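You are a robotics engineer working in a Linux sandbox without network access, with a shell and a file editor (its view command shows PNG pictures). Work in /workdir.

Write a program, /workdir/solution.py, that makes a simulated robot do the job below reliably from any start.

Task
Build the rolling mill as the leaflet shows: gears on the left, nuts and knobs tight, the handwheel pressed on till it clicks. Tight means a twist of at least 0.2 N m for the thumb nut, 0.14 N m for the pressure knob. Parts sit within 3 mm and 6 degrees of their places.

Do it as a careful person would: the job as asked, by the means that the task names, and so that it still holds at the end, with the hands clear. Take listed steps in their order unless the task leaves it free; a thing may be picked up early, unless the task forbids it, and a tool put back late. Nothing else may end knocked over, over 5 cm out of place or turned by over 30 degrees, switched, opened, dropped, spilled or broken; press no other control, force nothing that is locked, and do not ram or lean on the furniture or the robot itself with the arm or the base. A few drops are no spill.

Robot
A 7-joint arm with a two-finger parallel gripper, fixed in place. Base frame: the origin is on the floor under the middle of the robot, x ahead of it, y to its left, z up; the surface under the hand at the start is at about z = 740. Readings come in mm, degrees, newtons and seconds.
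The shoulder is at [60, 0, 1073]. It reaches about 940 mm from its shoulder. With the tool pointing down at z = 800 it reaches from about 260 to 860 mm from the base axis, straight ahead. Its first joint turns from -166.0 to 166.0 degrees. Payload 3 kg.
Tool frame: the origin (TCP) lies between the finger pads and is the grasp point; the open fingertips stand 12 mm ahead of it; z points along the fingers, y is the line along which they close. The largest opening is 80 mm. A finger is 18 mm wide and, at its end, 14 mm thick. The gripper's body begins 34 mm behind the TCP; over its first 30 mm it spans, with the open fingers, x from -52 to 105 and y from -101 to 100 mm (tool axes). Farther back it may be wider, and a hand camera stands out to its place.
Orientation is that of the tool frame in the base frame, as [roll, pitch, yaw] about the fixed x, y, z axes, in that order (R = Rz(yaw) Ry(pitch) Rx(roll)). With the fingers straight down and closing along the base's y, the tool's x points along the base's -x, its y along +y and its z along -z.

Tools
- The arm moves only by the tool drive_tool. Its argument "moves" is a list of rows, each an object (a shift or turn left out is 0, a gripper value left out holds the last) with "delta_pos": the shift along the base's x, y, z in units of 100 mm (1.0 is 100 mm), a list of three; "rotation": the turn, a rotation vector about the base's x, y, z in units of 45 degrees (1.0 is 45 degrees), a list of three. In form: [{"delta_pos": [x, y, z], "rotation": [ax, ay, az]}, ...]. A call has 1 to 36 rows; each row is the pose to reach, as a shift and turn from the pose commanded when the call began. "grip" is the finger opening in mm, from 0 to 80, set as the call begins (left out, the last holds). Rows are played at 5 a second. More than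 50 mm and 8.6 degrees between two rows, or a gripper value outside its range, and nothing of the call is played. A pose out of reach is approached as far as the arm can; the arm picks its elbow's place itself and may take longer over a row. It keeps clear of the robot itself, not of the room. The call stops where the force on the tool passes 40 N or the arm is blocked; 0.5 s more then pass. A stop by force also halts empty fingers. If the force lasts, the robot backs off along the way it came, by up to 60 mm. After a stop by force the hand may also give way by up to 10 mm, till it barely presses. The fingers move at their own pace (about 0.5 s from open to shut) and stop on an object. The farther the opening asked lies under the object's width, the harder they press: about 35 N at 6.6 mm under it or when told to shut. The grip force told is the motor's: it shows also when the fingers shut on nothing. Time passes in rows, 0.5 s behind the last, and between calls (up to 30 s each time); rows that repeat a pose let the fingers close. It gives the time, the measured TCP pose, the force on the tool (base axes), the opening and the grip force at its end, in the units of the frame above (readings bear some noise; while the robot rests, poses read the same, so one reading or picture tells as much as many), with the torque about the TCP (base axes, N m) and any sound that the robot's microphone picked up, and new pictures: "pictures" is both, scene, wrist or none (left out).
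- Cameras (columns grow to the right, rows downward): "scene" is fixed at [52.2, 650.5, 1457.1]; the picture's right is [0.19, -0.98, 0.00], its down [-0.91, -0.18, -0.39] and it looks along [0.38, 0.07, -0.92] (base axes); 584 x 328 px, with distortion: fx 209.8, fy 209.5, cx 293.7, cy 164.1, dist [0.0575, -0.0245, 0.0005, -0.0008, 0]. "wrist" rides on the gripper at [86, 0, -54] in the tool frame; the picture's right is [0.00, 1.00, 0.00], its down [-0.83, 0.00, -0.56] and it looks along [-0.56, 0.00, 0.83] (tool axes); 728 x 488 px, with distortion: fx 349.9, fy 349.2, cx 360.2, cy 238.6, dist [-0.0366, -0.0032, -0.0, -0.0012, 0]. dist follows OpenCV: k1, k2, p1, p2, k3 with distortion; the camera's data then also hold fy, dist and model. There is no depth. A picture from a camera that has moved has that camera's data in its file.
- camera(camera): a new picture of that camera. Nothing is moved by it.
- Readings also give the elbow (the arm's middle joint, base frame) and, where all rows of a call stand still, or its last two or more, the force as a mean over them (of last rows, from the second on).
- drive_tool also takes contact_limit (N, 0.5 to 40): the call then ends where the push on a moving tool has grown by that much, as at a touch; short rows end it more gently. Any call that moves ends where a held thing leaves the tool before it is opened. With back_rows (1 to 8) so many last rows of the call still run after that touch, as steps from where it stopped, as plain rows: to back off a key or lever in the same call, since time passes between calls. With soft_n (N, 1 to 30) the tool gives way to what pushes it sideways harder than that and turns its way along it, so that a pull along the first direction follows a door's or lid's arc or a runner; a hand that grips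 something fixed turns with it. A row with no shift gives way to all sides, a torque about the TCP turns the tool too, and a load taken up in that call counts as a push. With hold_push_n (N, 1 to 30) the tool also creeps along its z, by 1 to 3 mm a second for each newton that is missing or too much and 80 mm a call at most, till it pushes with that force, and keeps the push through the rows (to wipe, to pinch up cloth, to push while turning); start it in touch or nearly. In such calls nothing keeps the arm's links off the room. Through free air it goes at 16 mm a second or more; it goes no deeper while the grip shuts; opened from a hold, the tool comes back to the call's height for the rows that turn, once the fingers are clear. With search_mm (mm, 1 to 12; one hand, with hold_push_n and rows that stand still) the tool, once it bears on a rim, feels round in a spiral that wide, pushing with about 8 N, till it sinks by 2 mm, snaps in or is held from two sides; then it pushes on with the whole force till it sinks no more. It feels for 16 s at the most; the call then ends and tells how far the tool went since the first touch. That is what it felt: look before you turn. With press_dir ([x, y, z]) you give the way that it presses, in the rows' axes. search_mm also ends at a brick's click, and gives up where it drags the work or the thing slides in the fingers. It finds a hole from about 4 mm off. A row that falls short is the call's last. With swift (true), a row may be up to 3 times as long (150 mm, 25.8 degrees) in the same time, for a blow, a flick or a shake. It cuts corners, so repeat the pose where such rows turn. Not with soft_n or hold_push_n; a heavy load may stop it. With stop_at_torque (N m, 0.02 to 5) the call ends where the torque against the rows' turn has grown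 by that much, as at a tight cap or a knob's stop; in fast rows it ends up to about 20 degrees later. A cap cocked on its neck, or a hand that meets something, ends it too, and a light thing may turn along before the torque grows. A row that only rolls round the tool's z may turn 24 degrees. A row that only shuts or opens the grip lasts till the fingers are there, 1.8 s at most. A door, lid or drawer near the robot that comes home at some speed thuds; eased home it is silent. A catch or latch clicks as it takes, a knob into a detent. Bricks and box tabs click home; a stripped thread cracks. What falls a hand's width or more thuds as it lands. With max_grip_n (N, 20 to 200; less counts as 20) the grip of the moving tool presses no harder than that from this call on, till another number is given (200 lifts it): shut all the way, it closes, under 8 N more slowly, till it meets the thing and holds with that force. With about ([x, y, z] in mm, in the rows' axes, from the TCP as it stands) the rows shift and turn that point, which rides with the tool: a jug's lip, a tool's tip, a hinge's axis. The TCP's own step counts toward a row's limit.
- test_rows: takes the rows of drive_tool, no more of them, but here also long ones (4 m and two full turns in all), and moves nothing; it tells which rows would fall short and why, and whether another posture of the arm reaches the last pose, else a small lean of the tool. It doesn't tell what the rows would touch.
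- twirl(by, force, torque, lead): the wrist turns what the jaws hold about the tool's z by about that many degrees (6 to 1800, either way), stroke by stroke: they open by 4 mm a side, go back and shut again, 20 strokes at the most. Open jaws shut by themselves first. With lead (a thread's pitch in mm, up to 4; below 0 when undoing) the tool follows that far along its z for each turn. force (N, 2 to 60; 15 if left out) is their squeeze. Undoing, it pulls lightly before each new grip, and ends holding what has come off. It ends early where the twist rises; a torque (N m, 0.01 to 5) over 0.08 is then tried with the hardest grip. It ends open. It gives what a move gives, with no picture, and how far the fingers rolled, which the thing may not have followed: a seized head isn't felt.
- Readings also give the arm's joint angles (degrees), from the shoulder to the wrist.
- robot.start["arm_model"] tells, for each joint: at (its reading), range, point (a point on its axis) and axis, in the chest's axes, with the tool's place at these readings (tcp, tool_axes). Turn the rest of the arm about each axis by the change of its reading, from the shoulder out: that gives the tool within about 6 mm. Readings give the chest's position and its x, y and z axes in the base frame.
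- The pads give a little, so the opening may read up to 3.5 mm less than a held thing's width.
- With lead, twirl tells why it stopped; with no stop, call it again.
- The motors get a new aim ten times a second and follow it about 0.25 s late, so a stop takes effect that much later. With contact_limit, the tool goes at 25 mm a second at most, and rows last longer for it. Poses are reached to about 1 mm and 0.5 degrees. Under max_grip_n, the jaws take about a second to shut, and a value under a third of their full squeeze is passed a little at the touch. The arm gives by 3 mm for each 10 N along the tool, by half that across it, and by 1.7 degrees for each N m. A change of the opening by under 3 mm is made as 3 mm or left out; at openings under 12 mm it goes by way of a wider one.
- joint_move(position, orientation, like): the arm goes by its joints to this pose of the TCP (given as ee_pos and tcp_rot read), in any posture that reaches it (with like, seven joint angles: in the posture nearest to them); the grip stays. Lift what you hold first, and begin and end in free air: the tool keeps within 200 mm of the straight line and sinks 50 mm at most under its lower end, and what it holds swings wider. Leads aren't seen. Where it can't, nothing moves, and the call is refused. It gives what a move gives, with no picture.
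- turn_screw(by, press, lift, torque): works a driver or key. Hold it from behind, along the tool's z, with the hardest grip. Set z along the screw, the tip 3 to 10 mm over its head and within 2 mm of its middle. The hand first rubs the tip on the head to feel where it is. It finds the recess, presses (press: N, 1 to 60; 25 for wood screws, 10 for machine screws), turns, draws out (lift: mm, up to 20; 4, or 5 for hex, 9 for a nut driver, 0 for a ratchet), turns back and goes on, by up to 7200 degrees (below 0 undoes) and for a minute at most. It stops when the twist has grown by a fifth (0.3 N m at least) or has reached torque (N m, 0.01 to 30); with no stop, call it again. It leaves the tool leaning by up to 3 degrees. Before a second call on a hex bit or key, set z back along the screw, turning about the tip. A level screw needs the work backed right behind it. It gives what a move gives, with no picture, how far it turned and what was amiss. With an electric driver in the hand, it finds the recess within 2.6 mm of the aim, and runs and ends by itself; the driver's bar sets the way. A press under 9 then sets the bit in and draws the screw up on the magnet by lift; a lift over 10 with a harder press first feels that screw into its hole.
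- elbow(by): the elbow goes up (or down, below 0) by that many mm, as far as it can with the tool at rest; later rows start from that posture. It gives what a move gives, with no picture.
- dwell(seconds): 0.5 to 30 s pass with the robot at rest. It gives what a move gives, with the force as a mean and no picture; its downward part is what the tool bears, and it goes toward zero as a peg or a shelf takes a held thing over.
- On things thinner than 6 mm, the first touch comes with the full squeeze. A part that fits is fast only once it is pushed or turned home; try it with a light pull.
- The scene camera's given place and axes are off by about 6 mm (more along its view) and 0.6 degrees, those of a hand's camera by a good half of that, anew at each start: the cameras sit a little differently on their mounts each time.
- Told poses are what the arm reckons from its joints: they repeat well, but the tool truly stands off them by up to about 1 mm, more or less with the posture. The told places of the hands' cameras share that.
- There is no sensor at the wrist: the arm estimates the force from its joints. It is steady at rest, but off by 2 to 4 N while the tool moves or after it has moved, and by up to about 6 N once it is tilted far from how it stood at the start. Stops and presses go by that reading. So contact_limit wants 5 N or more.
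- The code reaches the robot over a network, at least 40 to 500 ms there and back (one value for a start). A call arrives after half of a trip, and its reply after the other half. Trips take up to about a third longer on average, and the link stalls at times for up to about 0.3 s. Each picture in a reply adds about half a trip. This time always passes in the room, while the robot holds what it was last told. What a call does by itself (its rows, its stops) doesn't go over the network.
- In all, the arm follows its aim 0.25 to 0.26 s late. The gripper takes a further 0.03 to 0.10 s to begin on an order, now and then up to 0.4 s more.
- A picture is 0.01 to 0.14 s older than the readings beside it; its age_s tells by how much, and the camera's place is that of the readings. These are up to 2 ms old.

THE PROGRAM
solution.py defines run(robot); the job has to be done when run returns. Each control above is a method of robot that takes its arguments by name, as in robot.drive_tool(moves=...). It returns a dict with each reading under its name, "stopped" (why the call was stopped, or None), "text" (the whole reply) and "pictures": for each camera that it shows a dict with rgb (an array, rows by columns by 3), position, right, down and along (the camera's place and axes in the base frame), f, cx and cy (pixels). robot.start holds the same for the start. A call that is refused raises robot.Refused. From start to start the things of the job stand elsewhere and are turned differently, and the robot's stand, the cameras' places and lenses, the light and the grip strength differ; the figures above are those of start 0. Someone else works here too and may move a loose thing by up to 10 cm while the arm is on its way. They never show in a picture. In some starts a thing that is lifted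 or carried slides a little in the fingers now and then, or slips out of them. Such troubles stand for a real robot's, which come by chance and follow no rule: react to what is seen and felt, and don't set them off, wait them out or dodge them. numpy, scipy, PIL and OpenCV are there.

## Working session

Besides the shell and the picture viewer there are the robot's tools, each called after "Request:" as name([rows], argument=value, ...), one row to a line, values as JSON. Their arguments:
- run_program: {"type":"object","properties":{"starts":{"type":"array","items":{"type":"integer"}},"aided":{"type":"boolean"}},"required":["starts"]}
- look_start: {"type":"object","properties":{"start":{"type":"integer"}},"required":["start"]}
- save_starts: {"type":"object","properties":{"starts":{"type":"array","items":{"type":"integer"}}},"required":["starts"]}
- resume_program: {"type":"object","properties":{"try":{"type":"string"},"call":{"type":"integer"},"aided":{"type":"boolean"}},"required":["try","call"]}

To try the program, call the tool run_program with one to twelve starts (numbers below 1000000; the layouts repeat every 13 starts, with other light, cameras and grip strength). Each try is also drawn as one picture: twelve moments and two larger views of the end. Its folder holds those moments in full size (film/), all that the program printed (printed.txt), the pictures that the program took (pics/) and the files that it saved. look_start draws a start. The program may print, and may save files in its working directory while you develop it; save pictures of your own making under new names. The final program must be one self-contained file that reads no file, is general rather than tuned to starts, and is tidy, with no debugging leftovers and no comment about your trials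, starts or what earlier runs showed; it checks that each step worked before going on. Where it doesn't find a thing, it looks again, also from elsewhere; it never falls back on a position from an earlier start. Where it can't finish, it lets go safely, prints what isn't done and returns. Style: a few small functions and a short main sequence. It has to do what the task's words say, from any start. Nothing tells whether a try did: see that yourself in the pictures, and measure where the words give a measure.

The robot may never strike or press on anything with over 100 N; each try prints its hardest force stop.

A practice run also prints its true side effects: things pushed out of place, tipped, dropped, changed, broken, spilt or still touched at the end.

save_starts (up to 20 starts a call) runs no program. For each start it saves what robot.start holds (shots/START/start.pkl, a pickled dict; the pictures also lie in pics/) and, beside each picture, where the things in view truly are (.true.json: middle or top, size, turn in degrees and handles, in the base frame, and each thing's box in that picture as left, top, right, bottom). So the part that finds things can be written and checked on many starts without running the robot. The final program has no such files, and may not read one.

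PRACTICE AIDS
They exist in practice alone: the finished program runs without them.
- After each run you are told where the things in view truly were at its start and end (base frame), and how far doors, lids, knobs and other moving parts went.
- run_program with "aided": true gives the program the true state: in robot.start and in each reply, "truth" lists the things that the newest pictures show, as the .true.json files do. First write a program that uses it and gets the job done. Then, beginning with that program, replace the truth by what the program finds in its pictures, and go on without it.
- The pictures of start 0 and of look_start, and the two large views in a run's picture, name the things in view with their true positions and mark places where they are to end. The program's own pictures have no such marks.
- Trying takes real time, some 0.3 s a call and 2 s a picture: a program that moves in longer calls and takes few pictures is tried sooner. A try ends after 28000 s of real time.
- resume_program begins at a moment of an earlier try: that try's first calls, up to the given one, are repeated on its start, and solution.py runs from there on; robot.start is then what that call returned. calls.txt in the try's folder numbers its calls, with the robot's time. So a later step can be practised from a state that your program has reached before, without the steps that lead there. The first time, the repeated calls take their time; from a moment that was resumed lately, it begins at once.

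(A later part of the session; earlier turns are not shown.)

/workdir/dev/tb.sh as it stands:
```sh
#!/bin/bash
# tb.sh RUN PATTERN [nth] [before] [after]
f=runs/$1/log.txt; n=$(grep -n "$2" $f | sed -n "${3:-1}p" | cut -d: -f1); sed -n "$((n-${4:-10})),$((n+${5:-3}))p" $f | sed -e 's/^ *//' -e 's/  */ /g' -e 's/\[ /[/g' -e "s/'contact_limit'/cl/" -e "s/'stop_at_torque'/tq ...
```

Request:
run_program(starts=[46,49,51,52,53,54,55,56,57,58,60,61], aided=true)

```text
start 46: the program ran to its end; ended at 14 s after 16 calls; force stops 0; side effects: none; picture: runs/037_start46/film.png
truly, at the start (base frame, mm): short bearing middle [4.0, 583.0, 749.0], turned 66.0 degrees; tall bearing middle [92.0, 638.0, 756.0], turned -35.0 degrees; black bearing middle [356.0, 629.0, 754.0], turned -76.0 degrees; short bearing middle [238.0, 388.0, 749.0], turned -116.0 degrees; tall bearing middle [225.0, 474.0, 756.0], turned 49.0 degrees; black bearing middle [290.0, 249.0, 754.0], turned -127.0 degrees; grooved roller middle [141.0, 731.0, 764.0], turned 29.0 degrees; plain roller middle [210.0, 761.0, 764.0], turned -148.0 degrees; mill bridge middle [434.0, 536.0, 756.0], turned -77.0 degrees; thumb nut middle [84.0, 496.0, 747.0], turned -107.0 degrees; pressure knob middle [355.0, 191.0, 752.0], turned -98.0 degrees; thumb nut middle [114.0, 453.0, 747.0], turned 135.0 degrees; pressure knob middle [469.0, 393.0, 752.0], turned 117.0 degrees; red handwheel middle [320.0, 432.0, 758.0], turned -65.0 degrees
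truly, at the end (base frame, mm): short bearing middle [4.0, 583.0, 749.0], turned 66.0 degrees; tall bearing middle [92.0, 638.0, 756.0], turned -35.0 degrees; black bearing middle [356.0, 629.0, 754.0], turned -76.0 degrees; short bearing middle [238.0, 388.0, 749.0], turned -116.0 degrees; tall bearing middle [225.0, 474.0, 756.0], turned 49.0 degrees; black bearing middle [290.0, 249.0, 754.0], turned -127.0 degrees; grooved roller middle [141.0, 731.0, 764.0], turned 29.0 degrees; plain roller middle [210.0, 761.0, 764.0], turned -148.0 degrees; mill bridge middle [434.0, 536.0, 756.0], turned -77.0 degrees; thumb nut middle [84.0, 496.0, 747.0], turned -107.0 degrees; pressure knob middle [355.0, 191.0, 752.0], turned -98.0 degrees; thumb nut middle [114.0, 453.0, 747.0], turned 135.0 degrees; pressure knob middle [469.0, 393.0, 752.0], turned 117.0 degrees; red handwheel middle [320.0, 432.0, 758.0], turned -65.0 degrees
Trying again: it found no way there; nothing moved.
Trying again: it found no way there; nothing moved.
Trying again: it found no way there; nothing moved.
Trying again: it found no way there; nothing moved.
Trying again: it found no way there; nothing moved.
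Trying again: it found no way there; nothing moved.
Trying again: it found no way there; nothing moved.
Trying again: it found no way there; nothing moved.
Stopped: the mill's base could not be made out. Not mounted: short bearing, short bearing, grooved roller, tall bearing, tall bearing, plain roller, black bearing, black bearing, bridge, thumb nut, thumb nut.
calls 16 pics 0 cpu 1 t 13

start 49: the program ran to its end; ended at 1373 s after 693 calls; force stops 1, the hardest at 40 N; side effects: none; picture: runs/037_start49/film.png
truly, at the start (base frame, mm): short bearing middle [546.0, 627.0, 749.0], turned 111.0 degrees; tall bearing middle [375.0, 229.0, 756.0], turned 6.0 degrees; black bearing middle [707.0, 482.0, 754.0], turned 0.0 degrees; short bearing middle [683.0, 194.0, 749.0], turned -52.0 degrees; tall bearing middle [738.0, 320.0, 756.0], turned 46.0 degrees; black bearing middle [789.0, -31.0, 754.0], turned 89.0 degrees; grooved roller middle [523.0, 435.0, 764.0], turned 28.0 degrees; plain roller middle [592.0, 464.0, 764.0], turned -149.0 degrees; mill bridge middle [625.0, 105.0, 756.0], turned -5.0 degrees; thumb nut middle [391.0, 312.0, 747.0], turned -63.0 degrees; pressure knob middle [419.0, -92.0, 752.0], turned 177.0 degrees; thumb nut middle [474.0, 304.0, 747.0], turned -19.0 degrees; pressure knob middle [702.0, -130.0, 752.0], turned -86.0 degrees; red handwheel middle [429.0, 105.0, 758.0], turned -34.0 degrees
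truly, at the end (base frame, mm): short bearing middle [580.0, 312.0, 775.0], turned -90.0 degrees; tall bearing middle [580.0, 312.0, 800.0], turned -90.0 degrees; black bearing middle [581.0, 218.0, 831.0], turned 90.0 degrees; short bearing middle [580.0, 217.0, 775.0], turned 90.0 degrees; tall bearing middle [580.0, 218.0, 800.0], turned -90.0 degrees; black bearing middle [581.0, 312.0, 831.0], turned 90.0 degrees; grooved roller middle [580.0, 271.0, 783.0], turned 0.0 degrees; plain roller middle [580.0, 259.0, 816.0], turned 180.0 degrees; mill bridge middle [581.0, 265.0, 862.0], turned 90.0 degrees; thumb nut middle [700.0, 86.0, 747.0], turned -154.0 degrees; pressure knob middle [419.0, -92.0, 752.0], turned 177.0 degrees; thumb nut middle [607.0, 218.0, 873.0], turned 165.0 degrees; pressure knob middle [702.0, -130.0, 752.0], turned -86.0 degrees; red handwheel middle [429.0, 105.0, 758.0], turned -34.0 degrees; screw holder middle [620.0, -40.0, 748.0], turned -90.0 degrees; leaflet middle [898.0, 226.0, 873.0], turned -89.0 degrees
Trying again: the thumb nut slipped out of the fingers.
Trying again: the thumb nut did not find its way into the mill's base.
Trying again: the thumb nut did not find its way into the mill's base.
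Trying again: the thumb nut did not find its way into the mill's base.
Trying again: the thumb nut did not find its way into the mill's base.
Trying again: the thumb nut did not find its way into the mill's base.
Trying again: the thumb nut did not find its way into the mill's base.
Trying again: the thumb nut did not find its way into the mill's base.
Stopped: the thumb nut could not be mounted. Not mounted: thumb nut, thumb nut, pressure knob, pressure knob, handwheel.
calls 693 pics 102 cpu 109 t 1372

start 51: the program ran to its end; ended at 656 s after 249 calls; force stops 0; side effects: none; picture: runs/037_start51/film.png
truly, at the start (base frame, mm): short bearing middle [647.0, 270.0, 749.0], turned 158.0 degrees; tall bearing middle [691.0, 187.0, 756.0], turned 56.0 degrees; black bearing middle [559.0, 369.0, 754.0], turned -90.0 degrees; short bearing middle [349.0, -161.0, 749.0], turned 108.0 degrees; tall bearing middle [350.0, -46.0, 756.0], turned -64.0 degrees; black bearing middle [707.0, 99.0, 754.0], turned -64.0 degrees; grooved roller middle [411.0, 376.0, 764.0], turned 1.0 degrees; plain roller middle [485.0, 369.0, 764.0], turned -176.0 degrees; mill bridge middle [609.0, 5.0, 756.0], turned -89.0 degrees; thumb nut middle [387.0, 134.0, 747.0], turned 126.0 degrees; pressure knob middle [520.0, -234.0, 752.0], turned -102.0 degrees; thumb nut middle [328.0, 163.0, 747.0], turned 57.0 degrees; pressure knob middle [714.0, -129.0, 752.0], turned 69.0 degrees; red handwheel middle [453.0, -39.0, 758.0], turned -89.0 degrees; screw holder middle [570.0, -140.0, 748.0], turned -90.0 degrees
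truly, at the end (base frame, mm): short bearing middle [530.0, 117.0, 775.0], turned 90.0 degrees; tall bearing middle [691.0, 187.0, 756.0], turned 56.0 degrees; black bearing middle [559.0, 369.0, 754.0], turned -90.0 degrees; short bearing middle [530.0, 213.0, 775.0], turned 90.0 degrees; tall bearing middle [350.0, -46.0, 756.0], turned -64.0 degrees; black bearing middle [707.0, 99.0, 754.0], turned -64.0 degrees; grooved roller middle [530.0, 171.0, 784.0], turned -180.0 degrees; plain roller middle [485.0, 369.0, 764.0], turned -179.0 degrees; mill bridge middle [609.0, 5.0, 756.0], turned -89.0 degrees; thumb nut middle [387.0, 134.0, 747.0], turned 126.0 degrees; pressure knob middle [520.0, -234.0, 752.0], turned -102.0 degrees; thumb nut middle [328.0, 163.0, 747.0], turned 57.0 degrees; pressure knob middle [714.0, -129.0, 752.0], turned 69.0 degrees; red handwheel middle [453.0, -39.0, 758.0], turned -89.0 degrees; leaflet middle [849.0, 188.0, 873.0], turned -91.0 degrees; screw holder middle [570.0, -140.0, 748.0], turned -90.0 degrees
Trying again: the short bearing slipped out of the fingers.
Trying again: the grooved roller slipped out of the fingers.
Stopped: no grooved roller was found. Not mounted: grooved roller, tall bearing, tall bearing, plain roller.
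calls 249 pics 75 cpu 174 t 656

start 52: the program ran to its end; ended at 1081 s after 458 calls; force stops 0; side effects: none; picture: runs/037_start52/film.png
truly, at the start (base frame, mm): short bearing middle [250.0, 831.0, 749.0], turned -142.0 degrees; tall bearing middle [65.0, 647.0, 756.0], turned -52.0 degrees; black bearing middle [-76.0, 704.0, 754.0], turned 150.0 degrees; short bearing middle [226.0, 322.0, 749.0], turned -58.0 degrees; tall bearing middle [206.0, 433.0, 756.0], turned -19.0 degrees; black bearing middle [512.0, 303.0, 754.0], turned 148.0 degrees; grooved roller middle [18.0, 767.0, 764.0], turned 46.0 degrees; plain roller middle [74.0, 817.0, 764.0], turned -130.0 degrees; mill bridge middle [413.0, 551.0, 756.0], turned -122.0 degrees; thumb nut middle [90.0, 700.0, 747.0], turned 140.0 degrees; pressure knob middle [390.0, 264.0, 752.0], turned -55.0 degrees; thumb nut middle [47.0, 547.0, 747.0], turned -38.0 degrees; pressure knob middle [514.0, 486.0, 752.0], turned -130.0 degrees; red handwheel middle [317.0, 400.0, 758.0], turned -61.0 degrees
truly, at the end (base frame, mm): short bearing middle [256.0, 564.0, 775.0], turned 135.0 degrees; tall bearing middle [256.0, 564.0, 801.0], turned 135.0 degrees; black bearing middle [256.0, 565.0, 831.0], turned 135.0 degrees; tall bearing middle [189.0, 631.0, 800.0], turned -45.0 degrees; black bearing middle [187.0, 629.0, 843.0], turned 135.0 degrees; grooved roller middle [218.0, 602.0, 784.0], turned -135.0 degrees; plain roller middle [226.0, 594.0, 817.0], turned -135.0 degrees; mill bridge middle [413.0, 551.0, 756.0], turned -122.0 degrees; thumb nut middle [90.0, 700.0, 747.0], turned 140.0 degrees; pressure knob middle [390.0, 264.0, 752.0], turned -55.0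 degrees; thumb nut middle [47.0, 547.0, 747.0], turned -38.0 degrees; pressure knob middle [514.0, 486.0, 752.0], turned -130.0 degrees; red handwheel middle [317.0, 400.0, 758.0], turned -61.0 degrees; leaflet middle [433.0, 840.0, 873.0], turned -43.0 degrees
Trying again: the black bearing slipped out of the fingers.
Stopped: no black bearing was found. Not mounted: black bearing, bridge, thumb nut, thumb nut.
calls 458 pics 101 cpu 183 t 1081

start 53: the program ran to its end; ended at 1006 s after 453 calls; force stops 0; side effects: none; picture: runs/037_start53/film.png
truly, at the start (base frame, mm): short bearing middle [53.0, 701.0, 749.0], turned 70.0 degrees; tall bearing middle [150.0, 595.0, 756.0], turned -148.0 degrees; black bearing middle [396.0, 743.0, 754.0], turned -68.0 degrees; short bearing middle [554.0, 315.0, 749.0], turned 151.0 degrees; tall bearing middle [460.0, 349.0, 756.0], turned 38.0 degrees; black bearing middle [493.0, 207.0, 754.0], turned 112.0 degrees; grooved roller middle [154.0, 771.0, 764.0], turned 39.0 degrees; plain roller middle [217.0, 812.0, 764.0], turned -138.0 degrees; mill bridge middle [536.0, 573.0, 756.0], turned 48.0 degrees; thumb nut middle [199.0, 524.0, 747.0], turned -148.0 degrees; pressure knob middle [681.0, 284.0, 752.0], turned -40.0 degrees; thumb nut middle [245.0, 591.0, 747.0], turned 14.0 degrees; pressure knob middle [727.0, 554.0, 752.0], turned -3.0 degrees; red handwheel middle [445.0, 483.0, 758.0], turned -46.0 degrees
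truly, at the end (base frame, mm): tall bearing middle [398.0, 564.0, 801.0], turned 135.0 degrees; black bearing middle [398.0, 564.0, 832.0], turned -45.0 degrees; tall bearing middle [331.0, 631.0, 801.0], turned -45.0 degrees; black bearing middle [329.0, 629.0, 843.0], turned 135.0 degrees; grooved roller middle [360.0, 602.0, 784.0], turned 44.0 degrees; plain roller middle [368.0, 594.0, 817.0], turned -135.0 degrees; mill bridge middle [536.0, 573.0, 756.0], turned 48.0 degrees; thumb nut middle [199.0, 524.0, 747.0], turned -148.0 degrees; pressure knob middle [681.0, 284.0, 752.0], turned -40.0 degrees; thumb nut middle [245.0, 591.0, 747.0], turned 14.0 degrees; pressure knob middle [727.0, 554.0, 752.0], turned -3.0 degrees; red handwheel middle [445.0, 483.0, 758.0], turned -46.0 degrees; leaflet middle [553.0, 829.0, 873.0], turned -43.0 degrees; roller rest middle [186.0, 792.0, 746.0], turned -48.0 degrees
Trying again: the short bearing stays 14 mm above its seat.
Trying again: the black bearing slipped out of the fingers.
Stopped: no black bearing was found. Not mounted: black bearing, bridge, thumb nut, thumb nut.
calls 453 pics 100 cpu 185 t 1006

start 54: the program ran to its end; ended at 1272 s after 581 calls; force stops 0; side effects: none; picture: runs/037_start54/film.png
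truly, at the start (base frame, mm): short bearing middle [194.0, 453.0, 749.0], turned -64.0 degrees; tall bearing middle [78.0, 657.0, 756.0], turned 87.0 degrees; black bearing middle [-29.0, 723.0, 754.0], turned -103.0 degrees; short bearing middle [135.0, 487.0, 749.0], turned -24.0 degrees; tall bearing middle [256.0, 276.0, 756.0], turned -129.0 degrees; black bearing middle [403.0, 269.0, 754.0], turned 143.0 degrees; grooved roller middle [151.0, 702.0, 764.0], turned 54.0 degrees; plain roller middle [200.0, 758.0, 764.0], turned -123.0 degrees; mill bridge middle [445.0, 501.0, 756.0], turned 94.0 degrees; thumb nut middle [79.0, 524.0, 747.0], turned -63.0 degrees; pressure knob middle [462.0, 355.0, 770.0], turned -47.0 degrees; thumb nut middle [295.0, 408.0, 747.0], turned -38.0 degrees; pressure knob middle [509.0, 291.0, 752.0], turned -116.0 degrees; red handwheel middle [346.0, 338.0, 758.0], turned -144.0 degrees; roller rest middle [176.0, 730.0, 746.0], turned -33.0 degrees
truly, at the end (base frame, mm): short bearing middle [292.0, 529.0, 775.0], turned -45.0 degrees; tall bearing middle [291.0, 529.0, 800.0], turned -45.0 degrees; short bearing middle [224.0, 596.0, 775.0], turned -45.0 degrees; tall bearing middle [224.0, 596.0, 801.0], turned 135.0 degrees; grooved roller middle [254.0, 566.0, 784.0], turned -135.0 degrees; plain roller middle [262.0, 558.0, 817.0], turned -135.0 degrees; mill bridge middle [258.0, 563.0, 862.0], turned 135.0 degrees; thumb nut middle [206.0, 577.0, 873.0], turned 60.0 degrees; pressure knob middle [462.0, 355.0, 770.0], turned -47.0 degrees; thumb nut middle [310.0, 548.0, 865.0], turned 90.0 degrees; pressure knob middle [509.0, 291.0, 752.0], turned -116.0 degrees; red handwheel middle [346.0, 338.0, 758.0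], turned -144.0 degrees; roller rest middle [175.0, 730.0, 746.0], turned -33.0 degrees; leaflet middle [508.0, 749.0, 873.0], turned -49.0 degrees; screw holder middle [488.0, 379.0, 748.0], turned -47.0 degrees
Trying again: the thumb nut slipped out of the fingers.
Stopped: no thumb nut was found. Not mounted: thumb nut, pressure knob, pressure knob, handwheel.
calls 581 pics 99 cpu 141 t 1272

start 55: the program ran to its end; ended at 784 s after 309 calls; force stops 0; side effects: none; picture: runs/037_start55/film.png
truly, at the start (base frame, mm): short bearing middle [153.0, 597.0, 749.0], turned -169.0 degrees; tall bearing middle [27.0, 700.0, 756.0], turned 53.0 degrees; black bearing middle [82.0, 630.0, 754.0], turned 126.0 degrees; short bearing middle [638.0, 559.0, 749.0], turned -154.0 degrees; tall bearing middle [439.0, 308.0, 756.0], turned 69.0 degrees; black bearing middle [521.0, 497.0, 754.0], turned 97.0 degrees; grooved roller middle [101.0, 765.0, 764.0], turned 26.0 degrees; plain roller middle [171.0, 791.0, 764.0], turned -151.0 degrees; mill bridge middle [469.0, 556.0, 756.0], turned 41.0 degrees; thumb nut middle [107.0, 477.0, 747.0], turned -84.0 degrees; pressure knob middle [548.0, 318.0, 752.0], turned -54.0 degrees; thumb nut middle [203.0, 572.0, 747.0], turned -138.0 degrees; pressure knob middle [610.0, 490.0, 770.0], turned -49.0 degrees; red handwheel middle [347.0, 402.0, 758.0], turned -30.0 degrees
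truly, at the end (base frame, mm): short bearing middle [260.0, 631.0, 775.0], turned 135.0 degrees; tall bearing middle [27.0, 700.0, 756.0], turned 53.0 degrees; short bearing middle [327.0, 564.0, 775.0], turned 135.0 degrees; tall bearing middle [439.0, 308.0, 756.0], turned 69.0 degrees; black bearing middle [521.0, 497.0, 754.0], turned 97.0 degrees; grooved roller middle [221.0, 674.0, 772.0], turned -81.0 degrees; plain roller middle [171.0, 791.0, 764.0], turned -151.0 degrees; mill bridge middle [469.0, 556.0, 756.0], turned 41.0 degrees; pressure knob middle [548.0, 318.0, 752.0], turned -54.0 degrees; thumb nut middle [203.0, 572.0, 747.0], turned -138.0 degrees; pressure knob middle [610.0, 490.0, 770.0], turned -49.0 degrees; red handwheel middle [348.0, 402.0, 758.0], turned -31.0 degrees; roller rest middle [136.0, 778.0, 746.0], turned -61.0 degrees; leaflet middle [504.0, 787.0, 873.0], turned -46.0 degrees
Trying again: the short bearing slipped out of the fingers.
Trying again: the grooved roller slipped out of the fingers.
Stopped: no grooved roller was found. Not mounted: grooved roller, tall bearing, tall bearing, plain roller.
calls 309 pics 82 cpu 140 t 784

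start 56: the program ran to its end; ended at 816 s after 332 calls; force stops 1, the hardest at 40 N; side effects: none; picture: runs/037_start56/film.png
truly, at the start (base frame, mm): short bearing middle [145.0, 645.0, 749.0], turned -139.0 degrees; tall bearing middle [60.0, 630.0, 756.0], turned 72.0 degrees; black bearing middle [469.0, 662.0, 754.0], turned 144.0 degrees; short bearing middle [681.0, 378.0, 749.0], turned -136.0 degrees; tall bearing middle [372.0, 445.0, 756.0], turned -179.0 degrees; black bearing middle [394.0, 275.0, 754.0], turned -6.0 degrees; grooved roller middle [171.0, 747.0, 764.0], turned 55.0 degrees; plain roller middle [220.0, 805.0, 764.0], turned -122.0 degrees; mill bridge middle [542.0, 558.0, 756.0], turned -42.0 degrees; thumb nut middle [196.0, 596.0, 747.0], turned 5.0 degrees; pressure knob middle [612.0, 469.0, 752.0], turned 55.0 degrees; thumb nut middle [234.0, 638.0, 747.0], turned -136.0 degrees; pressure knob middle [578.0, 367.0, 770.0], turned -16.0 degrees; red handwheel middle [441.0, 397.0, 758.0], turned -43.0 degrees; screw holder middle [569.0, 334.0, 748.0], turned -16.0 degrees
truly, at the end (base frame, mm): short bearing middle [397.0, 564.0, 775.0], turned 135.0 degrees; tall bearing middle [330.0, 631.0, 800.0], turned -45.0 degrees; black bearing middle [469.0, 662.0, 754.0], turned 144.0 degrees; short bearing middle [331.0, 631.0, 775.0], turned 135.0 degrees; tall bearing middle [398.0, 564.0, 801.0], turned 136.0 degrees; black bearing middle [394.0, 275.0, 754.0], turned -6.0 degrees; grooved roller middle [360.0, 602.0, 784.0], turned 45.0 degrees; plain roller middle [368.0, 594.0, 817.0], turned 45.0 degrees; mill bridge middle [542.0, 558.0, 756.0], turned -42.0 degrees; thumb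 nut middle [196.0, 596.0, 747.0], turned 5.0 degrees; pressure knob middle [612.0, 469.0, 752.0], turned 55.0 degrees; thumb nut middle [234.0, 638.0, 747.0], turned -136.0 degrees; pressure knob middle [578.0, 367.0, 770.0], turned -16.0 degrees; red handwheel middle [441.0, 397.0, 758.0], turned -43.0 degrees; leaflet middle [630.0, 728.0, 873.0], turned -43.0 degrees; screw holder middle [569.0, 334.0, 748.0], turned -16.0 degrees
Trying again: the plain roller slipped out of the fingers.
Stopped: no plain roller was found. Not mounted: plain roller, black bearing, black bearing, bridge, thumb nut, thumb nut.
calls 332 pics 79 cpu 196 t 816

start 57: the program ran to its end; ended at 856 s after 390 calls; force stops 0; side effects: none; picture: runs/037_start57/film.png
truly, at the start (base frame, mm): short bearing middle [8.0, 572.0, 749.0], turned -85.0 degrees; tall bearing middle [174.0, 474.0, 756.0], turned -116.0 degrees; black bearing middle [327.0, 653.0, 754.0], turned 65.0 degrees; short bearing middle [420.0, 634.0, 749.0], turned 79.0 degrees; tall bearing middle [289.0, 330.0, 756.0], turned 65.0 degrees; black bearing middle [233.0, 443.0, 754.0], turned -26.0 degrees; grooved roller middle [125.0, 747.0, 764.0], turned 52.0 degrees; plain roller middle [176.0, 802.0, 764.0], turned -124.0 degrees; mill bridge middle [467.0, 508.0, 756.0], turned -68.0 degrees; thumb nut middle [68.0, 551.0, 747.0], turned 107.0 degrees; pressure knob middle [431.0, 200.0, 752.0], turned 32.0 degrees; thumb nut middle [38.0, 486.0, 747.0], turned -57.0 degrees; pressure knob middle [450.0, 300.0, 770.0], turned -35.0 degrees; red handwheel middle [347.0, 405.0, 758.0], turned -25.0 degrees; screw holder middle [430.0, 272.0, 748.0], turned -35.0 degrees
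truly, at the end (base frame, mm): tall bearing middle [292.0, 529.0, 800.0], turned 135.0 degrees; black bearing middle [337.0, 666.0, 754.0], turned 16.0 degrees; tall bearing middle [225.0, 596.0, 801.0], turned -45.0 degrees; black bearing middle [233.0, 443.0, 754.0], turned -26.0 degrees; grooved roller middle [254.0, 566.0, 784.0], turned 45.0 degrees; plain roller middle [297.0, 790.0, 756.0], turned -124.0 degrees; mill bridge middle [467.0, 508.0, 756.0], turned -68.0 degrees; pressure knob middle [431.0, 200.0, 752.0], turned 32.0 degrees; thumb nut middle [38.0, 486.0, 747.0], turned -57.0 degrees; pressure knob middle [450.0, 300.0, 770.0], turned -35.0 degrees; red handwheel middle [347.0, 405.0, 758.0], turned -25.0 degrees; leaflet middle [475.0, 778.0, 873.0], turned -45.0 degrees; roller rest middle [150.0, 774.0, 746.0], turned -34.0 degrees
Trying again: the plain roller slipped out of the fingers.
Trying again: the fingers met something on their way to the plain roller.
Trying again: the plain roller lies where the hand cannot take it.
Trying again: the fingers met something on their way to the plain roller.
Trying again: the fingers met something on their way to the plain roller.
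Trying again: the fingers met something on their way to the plain roller.
Trying again: the fingers met something on their way to the plain roller.
Trying again: the fingers met something on their way to the plain roller.
Stopped: the plain roller could not be mounted. Not mounted: plain roller, black bearing, black bearing, bridge, thumb nut, thumb nut.
calls 390 pics 75 cpu 108 t 856

start 58: the program ran to its end; ended at 1144 s after 504 calls; force stops 1, the hardest at 40 N; side effects: none; picture: runs/037_start58/film.png
truly, at the start (base frame, mm): short bearing middle [327.0, 665.0, 749.0], turned -119.0 degrees; tall bearing middle [286.0, 755.0, 756.0], turned -136.0 degrees; black bearing middle [-77.0, 796.0, 754.0], turned 149.0 degrees; short bearing middle [424.0, 244.0, 749.0], turned 126.0 degrees; tall bearing middle [370.0, 607.0, 756.0], turned 83.0 degrees; black bearing middle [572.0, 402.0, 754.0], turned -141.0 degrees; grooved roller middle [46.0, 769.0, 764.0], turned 35.0 degrees; plain roller middle [111.0, 807.0, 764.0], turned -142.0 degrees; mill bridge middle [436.0, 526.0, 756.0], turned 45.0 degrees; thumb nut middle [24.0, 580.0, 747.0], turned 27.0 degrees; pressure knob middle [473.0, 335.0, 752.0], turned -173.0 degrees; thumb nut middle [214.0, 430.0, 747.0], turned 117.0 degrees; pressure knob middle [577.0, 560.0, 752.0], turned 108.0 degrees; red handwheel middle [332.0, 404.0, 758.0], turned -63.0 degrees; screw holder middle [467.0, 410.0, 748.0], turned -45.0 degrees
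truly, at the end (base frame, mm): short bearing middle [256.0, 564.0, 775.0], turned -45.0 degrees; tall bearing middle [286.0, 755.0, 756.0], turned -136.0 degrees; black bearing middle [-77.0, 796.0, 754.0], turned 149.0 degrees; short bearing middle [189.0, 632.0, 775.0], turned -45.0 degrees; tall bearing middle [370.0, 607.0, 756.0], turned 83.0 degrees; black bearing middle [572.0, 402.0, 754.0], turned -141.0 degrees; grooved roller middle [96.0, 470.0, 756.0], turned 45.0 degrees; plain roller middle [111.0, 806.0, 764.0], turned -142.0 degrees; mill bridge middle [436.0, 526.0, 756.0], turned 45.0 degrees; thumb nut middle [24.0, 580.0, 747.0], turned 27.0 degrees; pressure knob middle [473.0, 335.0, 752.0], turned -173.0 degrees; thumb nut middle [214.0, 430.0, 747.0], turned 117.0 degrees; pressure knob middle [577.0, 560.0, 752.0], turned 108.0 degrees; red handwheel middle [332.0, 404.0, 758.0], turned -63.0 degrees; roller rest middle [78.0, 788.0, 746.0], turned -51.0 degrees; screw holder middle [467.0, 410.0, 748.0], turned -45.0 degrees
Trying again: the short bearing slipped out of the fingers.
Trying again: the short bearing slipped out of the fingers.
Trying again: the short bearing slipped out of the fingers.
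Trying again: the grooved roller did not go into its place.
Trying again: the grooved roller did not go into its place.
Trying again: the grooved roller did not go into its place.
Trying again: the grooved roller did not go into its place.
Trying again: the grooved roller did not go into its place.
Trying again: the grooved roller did not go into its place.
Trying again: the grooved roller did not go into its place.
Trying again: the grooved roller did not go into its place.
Stopped: the grooved roller could not be mounted. Not mounted: grooved roller, tall bearing, tall bearing, plain roller.
calls 504 pics 86 cpu 90 t 1144

start 60: the program ran to its end; ended at 1373 s after 636 calls; force stops 2, the hardest at 40 N; side effects: mill nut is still touched; mill nut is still touched; picture: runs/037_start60/film.png
truly, at the start (base frame, mm): short bearing middle [508.0, 543.0, 749.0], turned 71.0 degrees; tall bearing middle [694.0, 259.0, 756.0], turned -115.0 degrees; black bearing middle [385.0, 397.0, 754.0], turned -129.0 degrees; short bearing middle [393.0, 78.0, 749.0], turned -81.0 degrees; tall bearing middle [728.0, 161.0, 756.0], turned -103.0 degrees; black bearing middle [450.0, -65.0, 754.0], turned 174.0 degrees; grooved roller middle [621.0, 413.0, 764.0], turned -16.0 degrees; plain roller middle [691.0, 385.0, 764.0], turned 167.0 degrees; mill bridge middle [687.0, -59.0, 756.0], turned -175.0 degrees; thumb nut middle [514.0, 284.0, 747.0], turned -120.0 degrees; pressure knob middle [553.0, -97.0, 752.0], turned -128.0 degrees; thumb nut middle [479.0, 158.0, 747.0], turned -71.0 degrees; pressure knob middle [714.0, -252.0, 752.0], turned -37.0 degrees; red handwheel middle [530.0, 6.0, 758.0], turned -80.0 degrees
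truly, at the end (base frame, mm): tall bearing middle [580.0, 212.0, 800.0], turned 90.0 degrees; black bearing middle [580.0, 212.0, 831.0], turned 90.0 degrees; grooved roller middle [580.0, 171.0, 783.0], turned 0.0 degrees; plain roller middle [581.0, 160.0, 817.0], turned -180.0 degrees; mill bridge middle [581.0, 165.0, 862.0], turned -90.0 degrees; thumb nut middle [701.0, -38.0, 784.0], turned 171.0 degrees; pressure knob middle [553.0, -97.0, 752.0], turned -128.0 degrees; pressure knob middle [714.0, -252.0, 752.0], turned -37.0 degrees; red handwheel middle [530.0, 6.0, 758.0], turned -80.0 degrees; screw holder middle [620.0, -140.0, 748.0], turned -90.0 degrees; leaflet middle [897.0, 259.0, 873.0], turned -90.0 degrees; roller rest middle [657.0, 399.0, 746.0], turned -103.0 degrees
Trying again: the tall bearing slipped out of the fingers.
Trying again: the thumb nut is no longer where it was.
Trying again: the thumb nut slipped out of the fingers.
Trying again: the thumb nut did not find its way into the mill's base.
Trying again: the thumb nut did not find its way into the mill's base.
Trying again: the thumb nut did not find its way into the mill's base.
Trying again: the thumb nut did not find its way into the mill's base.
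Trying again: the thumb nut did not find its way into the mill's base.
Trying again: there is no place to set the thumb nut down.
Stopped: the thumb nut could not be mounted. Not mounted: thumb nut, thumb nut, pressure knob, pressure knob, handwheel.
Trying again: there is no place to set the thumb nut down.
Trying again: there is no place to set the thumb nut down.
Trying again: there is no place to set the thumb nut down.
Trying again: there is no place to set the thumb nut down.
Trying again: there is no place to set the thumb nut down.
Trying again: there is no place to set the thumb nut down.
Trying again: there is no place to set the thumb nut down.
Trying again: there is no place to set the thumb nut down.
Stopped: the hand could not be freed.
calls 636 pics 97 cpu 110 t 1373

start 61: the program ran to its end; ended at 850 s after 353 calls; force stops 0; side effects: none; picture: runs/037_start61/film.png
truly, at the start (base frame, mm): short bearing middle [446.0, 419.0, 749.0], turned 161.0 degrees; tall bearing middle [726.0, 301.0, 756.0], turned 178.0 degrees; black bearing middle [490.0, 516.0, 754.0], turned -174.0 degrees; short bearing middle [383.0, 358.0, 749.0], turned -124.0 degrees; tall bearing middle [478.0, 342.0, 756.0], turned -31.0 degrees; black bearing middle [426.0, -28.0, 754.0], turned -96.0 degrees; grooved roller middle [602.0, 540.0, 764.0], turned -3.0 degrees; plain roller middle [676.0, 529.0, 764.0], turned 180.0 degrees; mill bridge middle [682.0, 105.0, 756.0], turned -175.0 degrees; thumb nut middle [393.0, 455.0, 747.0], turned -155.0 degrees; pressure knob middle [559.0, 32.0, 759.0], turned 72.0 degrees; thumb nut middle [440.0, 210.0, 747.0], turned 69.0 degrees; pressure knob middle [613.0, -44.0, 770.0], turned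 -118.0 degrees; red handwheel middle [533.0, 140.0, 758.0], turned -116.0 degrees; roller rest middle [639.0, 535.0, 746.0], turned -90.0 degrees
truly, at the end (base frame, mm): short bearing middle [580.0, 267.0, 775.0], turned 90.0 degrees; tall bearing middle [580.0, 268.0, 801.0], turned 90.0 degrees; black bearing middle [490.0, 516.0, 754.0], turned -174.0 degrees; short bearing middle [580.0, 363.0, 775.0], turned 90.0 degrees; tall bearing middle [581.0, 363.0, 800.0], turned -90.0 degrees; black bearing middle [426.0, -28.0, 754.0], turned -96.0 degrees; grooved roller middle [580.0, 322.0, 784.0], turned -180.0 degrees; plain roller middle [581.0, 309.0, 817.0], turned 180.0 degrees; mill bridge middle [682.0, 105.0, 756.0], turned -175.0 degrees; thumb nut middle [393.0, 455.0, 747.0], turned -155.0 degrees; pressure knob middle [559.0, 32.0, 759.0], turned 72.0 degrees; thumb nut middle [440.0, 210.0, 747.0], turned 69.0 degrees; pressure knob middle [613.0, -44.0, 770.0], turned -118.0 degrees; red handwheel middle [533.0, 140.0, 758.0], turned -116.0 degrees; roller rest middle [639.0, 535.0, 746.0], turned -90.0 degrees
Trying again: the plain roller slipped out of the fingers.
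Stopped: no plain roller was found. Not mounted: plain roller, black bearing, black bearing, bridge, thumb nut, thumb nut.
calls 353 pics 81 cpu 192 t 850
```

```bash
cd /workdir; head -12 runs/037_start46/log.txt | sed 's/  */ /g' | cut -c1-130; echo; W=130 dev/tb.sh 037_start58 'did not go into' 1 11 0;  W=130 dev/tb.sh 037_start58 'did not go into' 2 8 0; grep -h 'feel_top high\|DROP\|PLAN' runs/037_start58/log.txt; echo; W=130 dev/tb.sh 037_start53 'stays 14' 1 8 12; grep -c '> unwind' runs/037*/log.txt | tr '\n' ' '
```

```text
PLAN {5: [0.9778904941153952], 6: [0.6672643283015631], 7: [0.9135380037271441], 8: [1], 9: [0.7575166966416125]}
> find_mill 
 . 1 5s d21 [ -96. 440.7 1140.2] t12 F [1.9 1.4 2.3] g 80.0 q15,-80,57,129,70,100,-31 
 > unwind 
 . 2 5s j0 [ -96. 440.7 1140.2] t12 F [1.9 1.4 2.3] g 80.0 q15,-80,57,129,70,100,-31 
 ! unwind it found no way there; nothing moved
! find_mill it found no way there; nothing moved
> recover 
< recover cpu0.0
> find_mill 
 . 3 7s d21 [ -82.1 449.4 1138.2] t14 F [0. 1.2 1.3] g 80.0 q3,-95,52,129,81,114,-50 
 > unwind 

> check_hold 
< check_hold tcp in part [0.2 -0. 4.5] pivot 0.0 err[-1.1 -0.7 -0.8] tilt 0/90 p0.93 e0.31 mill refit [0.3 0.1] 0.0
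. 266 575s d3 [0.3 -0.5 139.9] t0 F [-0.5 0.9 -5. ] g 31.5 q76,26,-1,112,1,41,-60 
. 267 576s d2 [0. 0.5 139.5] t0 F [-0.1 1.7 -3.6] g 31.5 q76,26,-1,112,1,42,-61 
. 268 578s d6 {cl: 9.0} [0. 0.6 129.8] t0 F [-0.3 0.2 -4.2] g 31.5 q76,28,-1,112,1,40,-61 
< enter left [-0.2 0.6 81.3]
. 269 585s d35 {cl: 30.0} [0.2 0.5 62.6] t0 F [-1.2 0.9 -4. ] g 31.5 q75,35,-0,111,0,34,-61 
. 270 588s d11 {cl: 30.0} [0.2 1.6 55.1] t0 F [-1. -7.8 22.8] g 31.5 q75,36,-0,111,0,32,-60 
. 271 589s d3 [0. 1.7 55.1] t0 F [0.5 -1.3 8.2] g 31.5 q75,36,0,111,0,33,-60 
. 272 606s d3 {srch: 4} [0.6 0.6 54.7] t2 F [-1.6 3.5 0.9] g 31.5 q70,36,4,112,-0,32,-62 
. 273 609s d11 [1.4 -0.5 143.8] t2 F [0.8 -0.9 -3.9] g 31.5 q69,26,6,113,-0,41,-62 
! insert the grooved roller did not go into its place
. 268 578s d6 {cl: 9.0} [0. 0.6 129.8] t0 F [-0.3 0.2 -4.2] g 31.5 q76,28,-1,112,1,40,-61 
< enter left [-0.2 0.6 81.3]
. 269 585s d35 {cl: 30.0} [0.2 0.5 62.6] t0 F [-1.2 0.9 -4. ] g 31.5 q75,35,-0,111,0,34,-61 
. 270 588s d11 {cl: 30.0} [0.2 1.6 55.1] t0 F [-1. -7.8 22.8] g 31.5 q75,36,-0,111,0,32,-60 
. 271 589s d3 [0. 1.7 55.1] t0 F [0.5 -1.3 8.2] g 31.5 q75,36,0,111,0,33,-60 
. 272 606s d3 {srch: 4} [0.6 0.6 54.7] t2 F [-1.6 3.5 0.9] g 31.5 q70,36,4,112,-0,32,-62 
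. 273 609s d11 [1.4 -0.5 143.8] t2 F [0.8 -0.9 -3.9] g 31.5 q69,26,6,113,-0,41,-62 
! insert the grooved roller did not go into its place
! mount the grooved roller did not go into its place
PLAN {0: [0.7632305062027602], 1: [1], 3: [0.8279971233201452], 4: [0.77278213035576], 5: [1]}
   DROP at [ 28.8 -72.4 170.3]
  < feel_top high 0.2 cpu0.3
   DROP at [-47.6   0.4 135.7]
  < feel_top high 0.7 cpu0.2

. 68 162s d3 [49.9 -26.9 117. ] t45 F [0.7 1.6 1.7] g 39.9 q57,34,-7,108,64,56,49 
. 69 168s d35 {cl: 32.0} [51.1 -25. 82.8] t45 F [-0.3 -2.8 6.3] g 39.5 q57,37,-7,107,69,53,43 row 27: touch; the commanded pose no
. 70 170s d21 {cl: 27.4} [51.7 -24.5 80.8] t46 F [0.1 -2.5 5.9] g 39.5 q56,38,-6,107,69,53,42 row 8: touch; the commanded pose now
. 71 172s d20 {cl: 27.8} [52.8 -23.2 78.5] t45 F [1.5 -1.6 2.1] g 39.7 q56,38,-6,107,70,52,41 row 8: touch; the commanded pose now
. 72 175s d19 {cl: 31.6} [53.9 -22.1 72.6] t46 F [0. -0.6 4.7] g 39.9 q55,38,-5,108,71,51,38 row 11: touch; the commanded pose now
. 73 177s d16 {cl: 29.0} [54. -22. 72.1] t46 F [-0.2 -0.7 5.7] g 39.7 q54,38,-4,108,72,51,37 row 9: touch; the commanded pose now 
< feel_top high 14.1
. 74 179s d6 [77.2 -22.6 77.1] t46 F [1. 1.4 1.4] g 39.9 q53,38,-5,108,70,53,38 
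! push_home the short bearing stays 14 mm above its seat
! mount the short bearing stays 14 mm above its seat
> recover 
. 75 180s d3 [77.1 -22.2 116.8] t46 F [1.7 0.9 1.8] g 39.9 q53,33,-6,110,67,54,41 
< recover
> mount short again
> push_home 
> feel_top 
. 76 181s d2 [76.8 -22.9 140.6] t46 F [1.4 1.1 1.2] g 39.9 q53,30,-6,111,65,55,44 
. 77 182s d2 [50.2 -27.2 139.5] t45 F [2.1 -0.3 2. ] g 39.9 q55,31,-6,109,63,57,51 
. 78 183s d3 [51. -26.5 81.8] t45 F [1.9 -1.4 4.1] g 39.7 q56,38,-6,106,66,54,46 
. 79 184s d2 [50.9 -26.5 81.7] t45 F [2.4 -2. 4.2] g 39.7 q56,38,-6,107,66,54,46 
. 80 185s d2 [50.1 -27.1 82.4] t45 F [3.4 -4.7 2.1] g 39.7 q55,38,-6,106,66,55,46 
runs/037_start46/log.txt:8 runs/037_start49/log.txt:1 runs/037_start51/log.txt:1 runs/037_start52/log.txt:1 runs/037_start53/log.txt:0 runs/037_start54/log.txt:1 runs/037_start55/log.txt:1 runs/037_start56/log.txt:0 runs/037_start57/log.txt:1 runs/037_start58/log.txt:0 runs/037_start60/log.txt:0 runs/037_start61/log.txt:0 
```

```bash
cd /workdir; awk '/> mount grooved/{g=1} g&&(/< check_hold/||/contact_limit.: 30/||/search_mm/)' runs/037_start58/log.txt | sed -e 's/  */ /g' -e "s/{'hold_push_n': 8, 'search_mm': 4}/S/" -e "s/{'contact_limit': 30.0}//" -e 's/; the comm.*//' -e 's/tcp in part//' -e 's/ p0.*//' | grep -v d35 | cut -c1-170; ls runs/037_start58/film; grep true_camera runs/037_start58/log.txt
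```

```text
 < check_hold  [ 0.2 -0. 4.5] pivot 0.0 err[-1.1 -0.7 -0.8] tilt 0/90
 . 270 588s d11  [ 0.2 1.6 55.1] t0 F [-1. -7.8 22.8] g 31.5 q75,36,-0,111,0,32,-60 
 . 272 606s d3 S [ 0.6 0.6 54.7] t2 F [-1.6 3.5 0.9] g 31.5 q70,36,4,112,-0,32,-62 
 < check_hold  [-0.1 0. 3. ] pivot 0.1 err[-1. -0.7 2.4] tilt 0/89
 . 302 665s d11  [-0.9 1.2 55.4] t0 F [ 1. -0.9 -0.8] g 31.3 q80,36,-5,111,6,33,-64 row 11: touch
 . 304 672s d3 S [ 1. 0. 55.5] t0 F [ 0.9 3. -4.8] g 31.3 q79,36,-4,111,5,33,-64 row 3: it sank and bears again, or is held from two sides
 . 305 674s d9  [ 0.2 1. 55.2] t0 F [ 0.1 -0.2 -0.9] g 31.3 q79,36,-4,111,5,32,-63 row 9: touch
 < check_hold  [ 0.1 -0. 3.5] pivot 0.1 err[ 0. -0.9 3.9] tilt 0/89
 . 333 731s d11  [ 0.8 0.7 57.6] t1 F [ 1.4 -0.1 -2.8] g 31.3 q87,36,-12,111,14,33,-69 row 10: touch
 . 335 750s d3 S [ 1.1 5.1 57.1] t2 F [0.6 2.7 2.2] g 31.3 q82,36,-8,112,10,31,-72 
 < check_hold  [-0.1 0. 4.1] pivot 0.0 err[-1.1 -0.7 -0.2] tilt 0/90
 . 366 810s d11  [-0.8 0.7 54. ] t1 F [-0.2 -8.8 22.8] g 31.3 q94,38,-19,110,21,34,-74 
 . 368 828s d3 S [-0.1 1.8 53.6] t2 F [-1.5 -3.6 4.8] g 31.3 q89,38,-14,110,18,34,-74 
 < check_hold  [-0.2 0. 4.3] pivot 0.5 err[-1.2 -0.8 -0.6] tilt 0/90
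 . 397 886s d11  [-0.5 0.8 53.9] t0 F [-1.3 -5.1 17.7] g 31.3 q99,40,-25,110,28,36,-79 
 . 399 904s d3 S [ 0.5 -0.9 53.5] t1 F [-0.1 2.5 2.5] g 31.3 q95,38,-20,110,24,35,-75 
 < check_hold  [ 0.4 -0. 3.4] pivot 0.2 err[-1.7 -0.7 -0.8] tilt 0/91
 . 430 964s d11  [-0.1 0.4 53.7] t0 F [-2.1 -8.6 22.6] g 31.3 q105,42,-31,109,34,38,-82 
 . 432 982s d3 S [ 1.8 -0.3 53.4] t2 F [2.3 6.5 0.1] g 31.3 q99,40,-25,110,30,37,-81 
 < check_hold  [-0.5 0. 4.7] pivot 0.2 err[-1.3 -0.5 -1.1] tilt 0/90
 . 461 1040s d11  [-1.2 0.8 54. ] t0 F [-2.1 -6.2 20.3] g 31.3 q108,44,-34,109,37,39,-84 
 . 463 1050s d3 S [ 0.4 0.8 53.8] t1 F [-0.1 1.4 -4.9] g 31.3 q106,42,-32,110,36,37,-82 row 3: it sank and bears again, or is held from two sides
 . 464 1052s d7  [ 0.2 1.3 53.7] t2 F [-2.9 -5.3 18.4] g 31.3 q106,42,-31,110,36,36,-82 
 < check_hold  [-0.2 0. 4.2] pivot 0.1 err[-1.7 -0.3 -1.3] tilt 0/90
 . 494 1111s d11  [-0.8 0.4 53.8] t0 F [-2. -7.1 21.2] g 31.3 q109,44,-35,109,39,40,-84 
 . 496 1129s d3 S [ 0.5 2. 53.6] t0 F [-1.3 11.1 -1.5] g 31.3 q104,42,-30,109,33,38,-84 
00_0s.png
01_48s.png
02_71s.png
03_138s.png
04_198s.png
05_275s.png
06_348s.png
07_482s.png
08_674s.png
09_883s.png
10_982s.png
11_1144s.png
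> true_camera 
< true_camera [221.8 596.9 740. ] -44.96 mount [-0.5  0.6 -0.3] [0.17, 0.3, 0.29] cpu3.4
```

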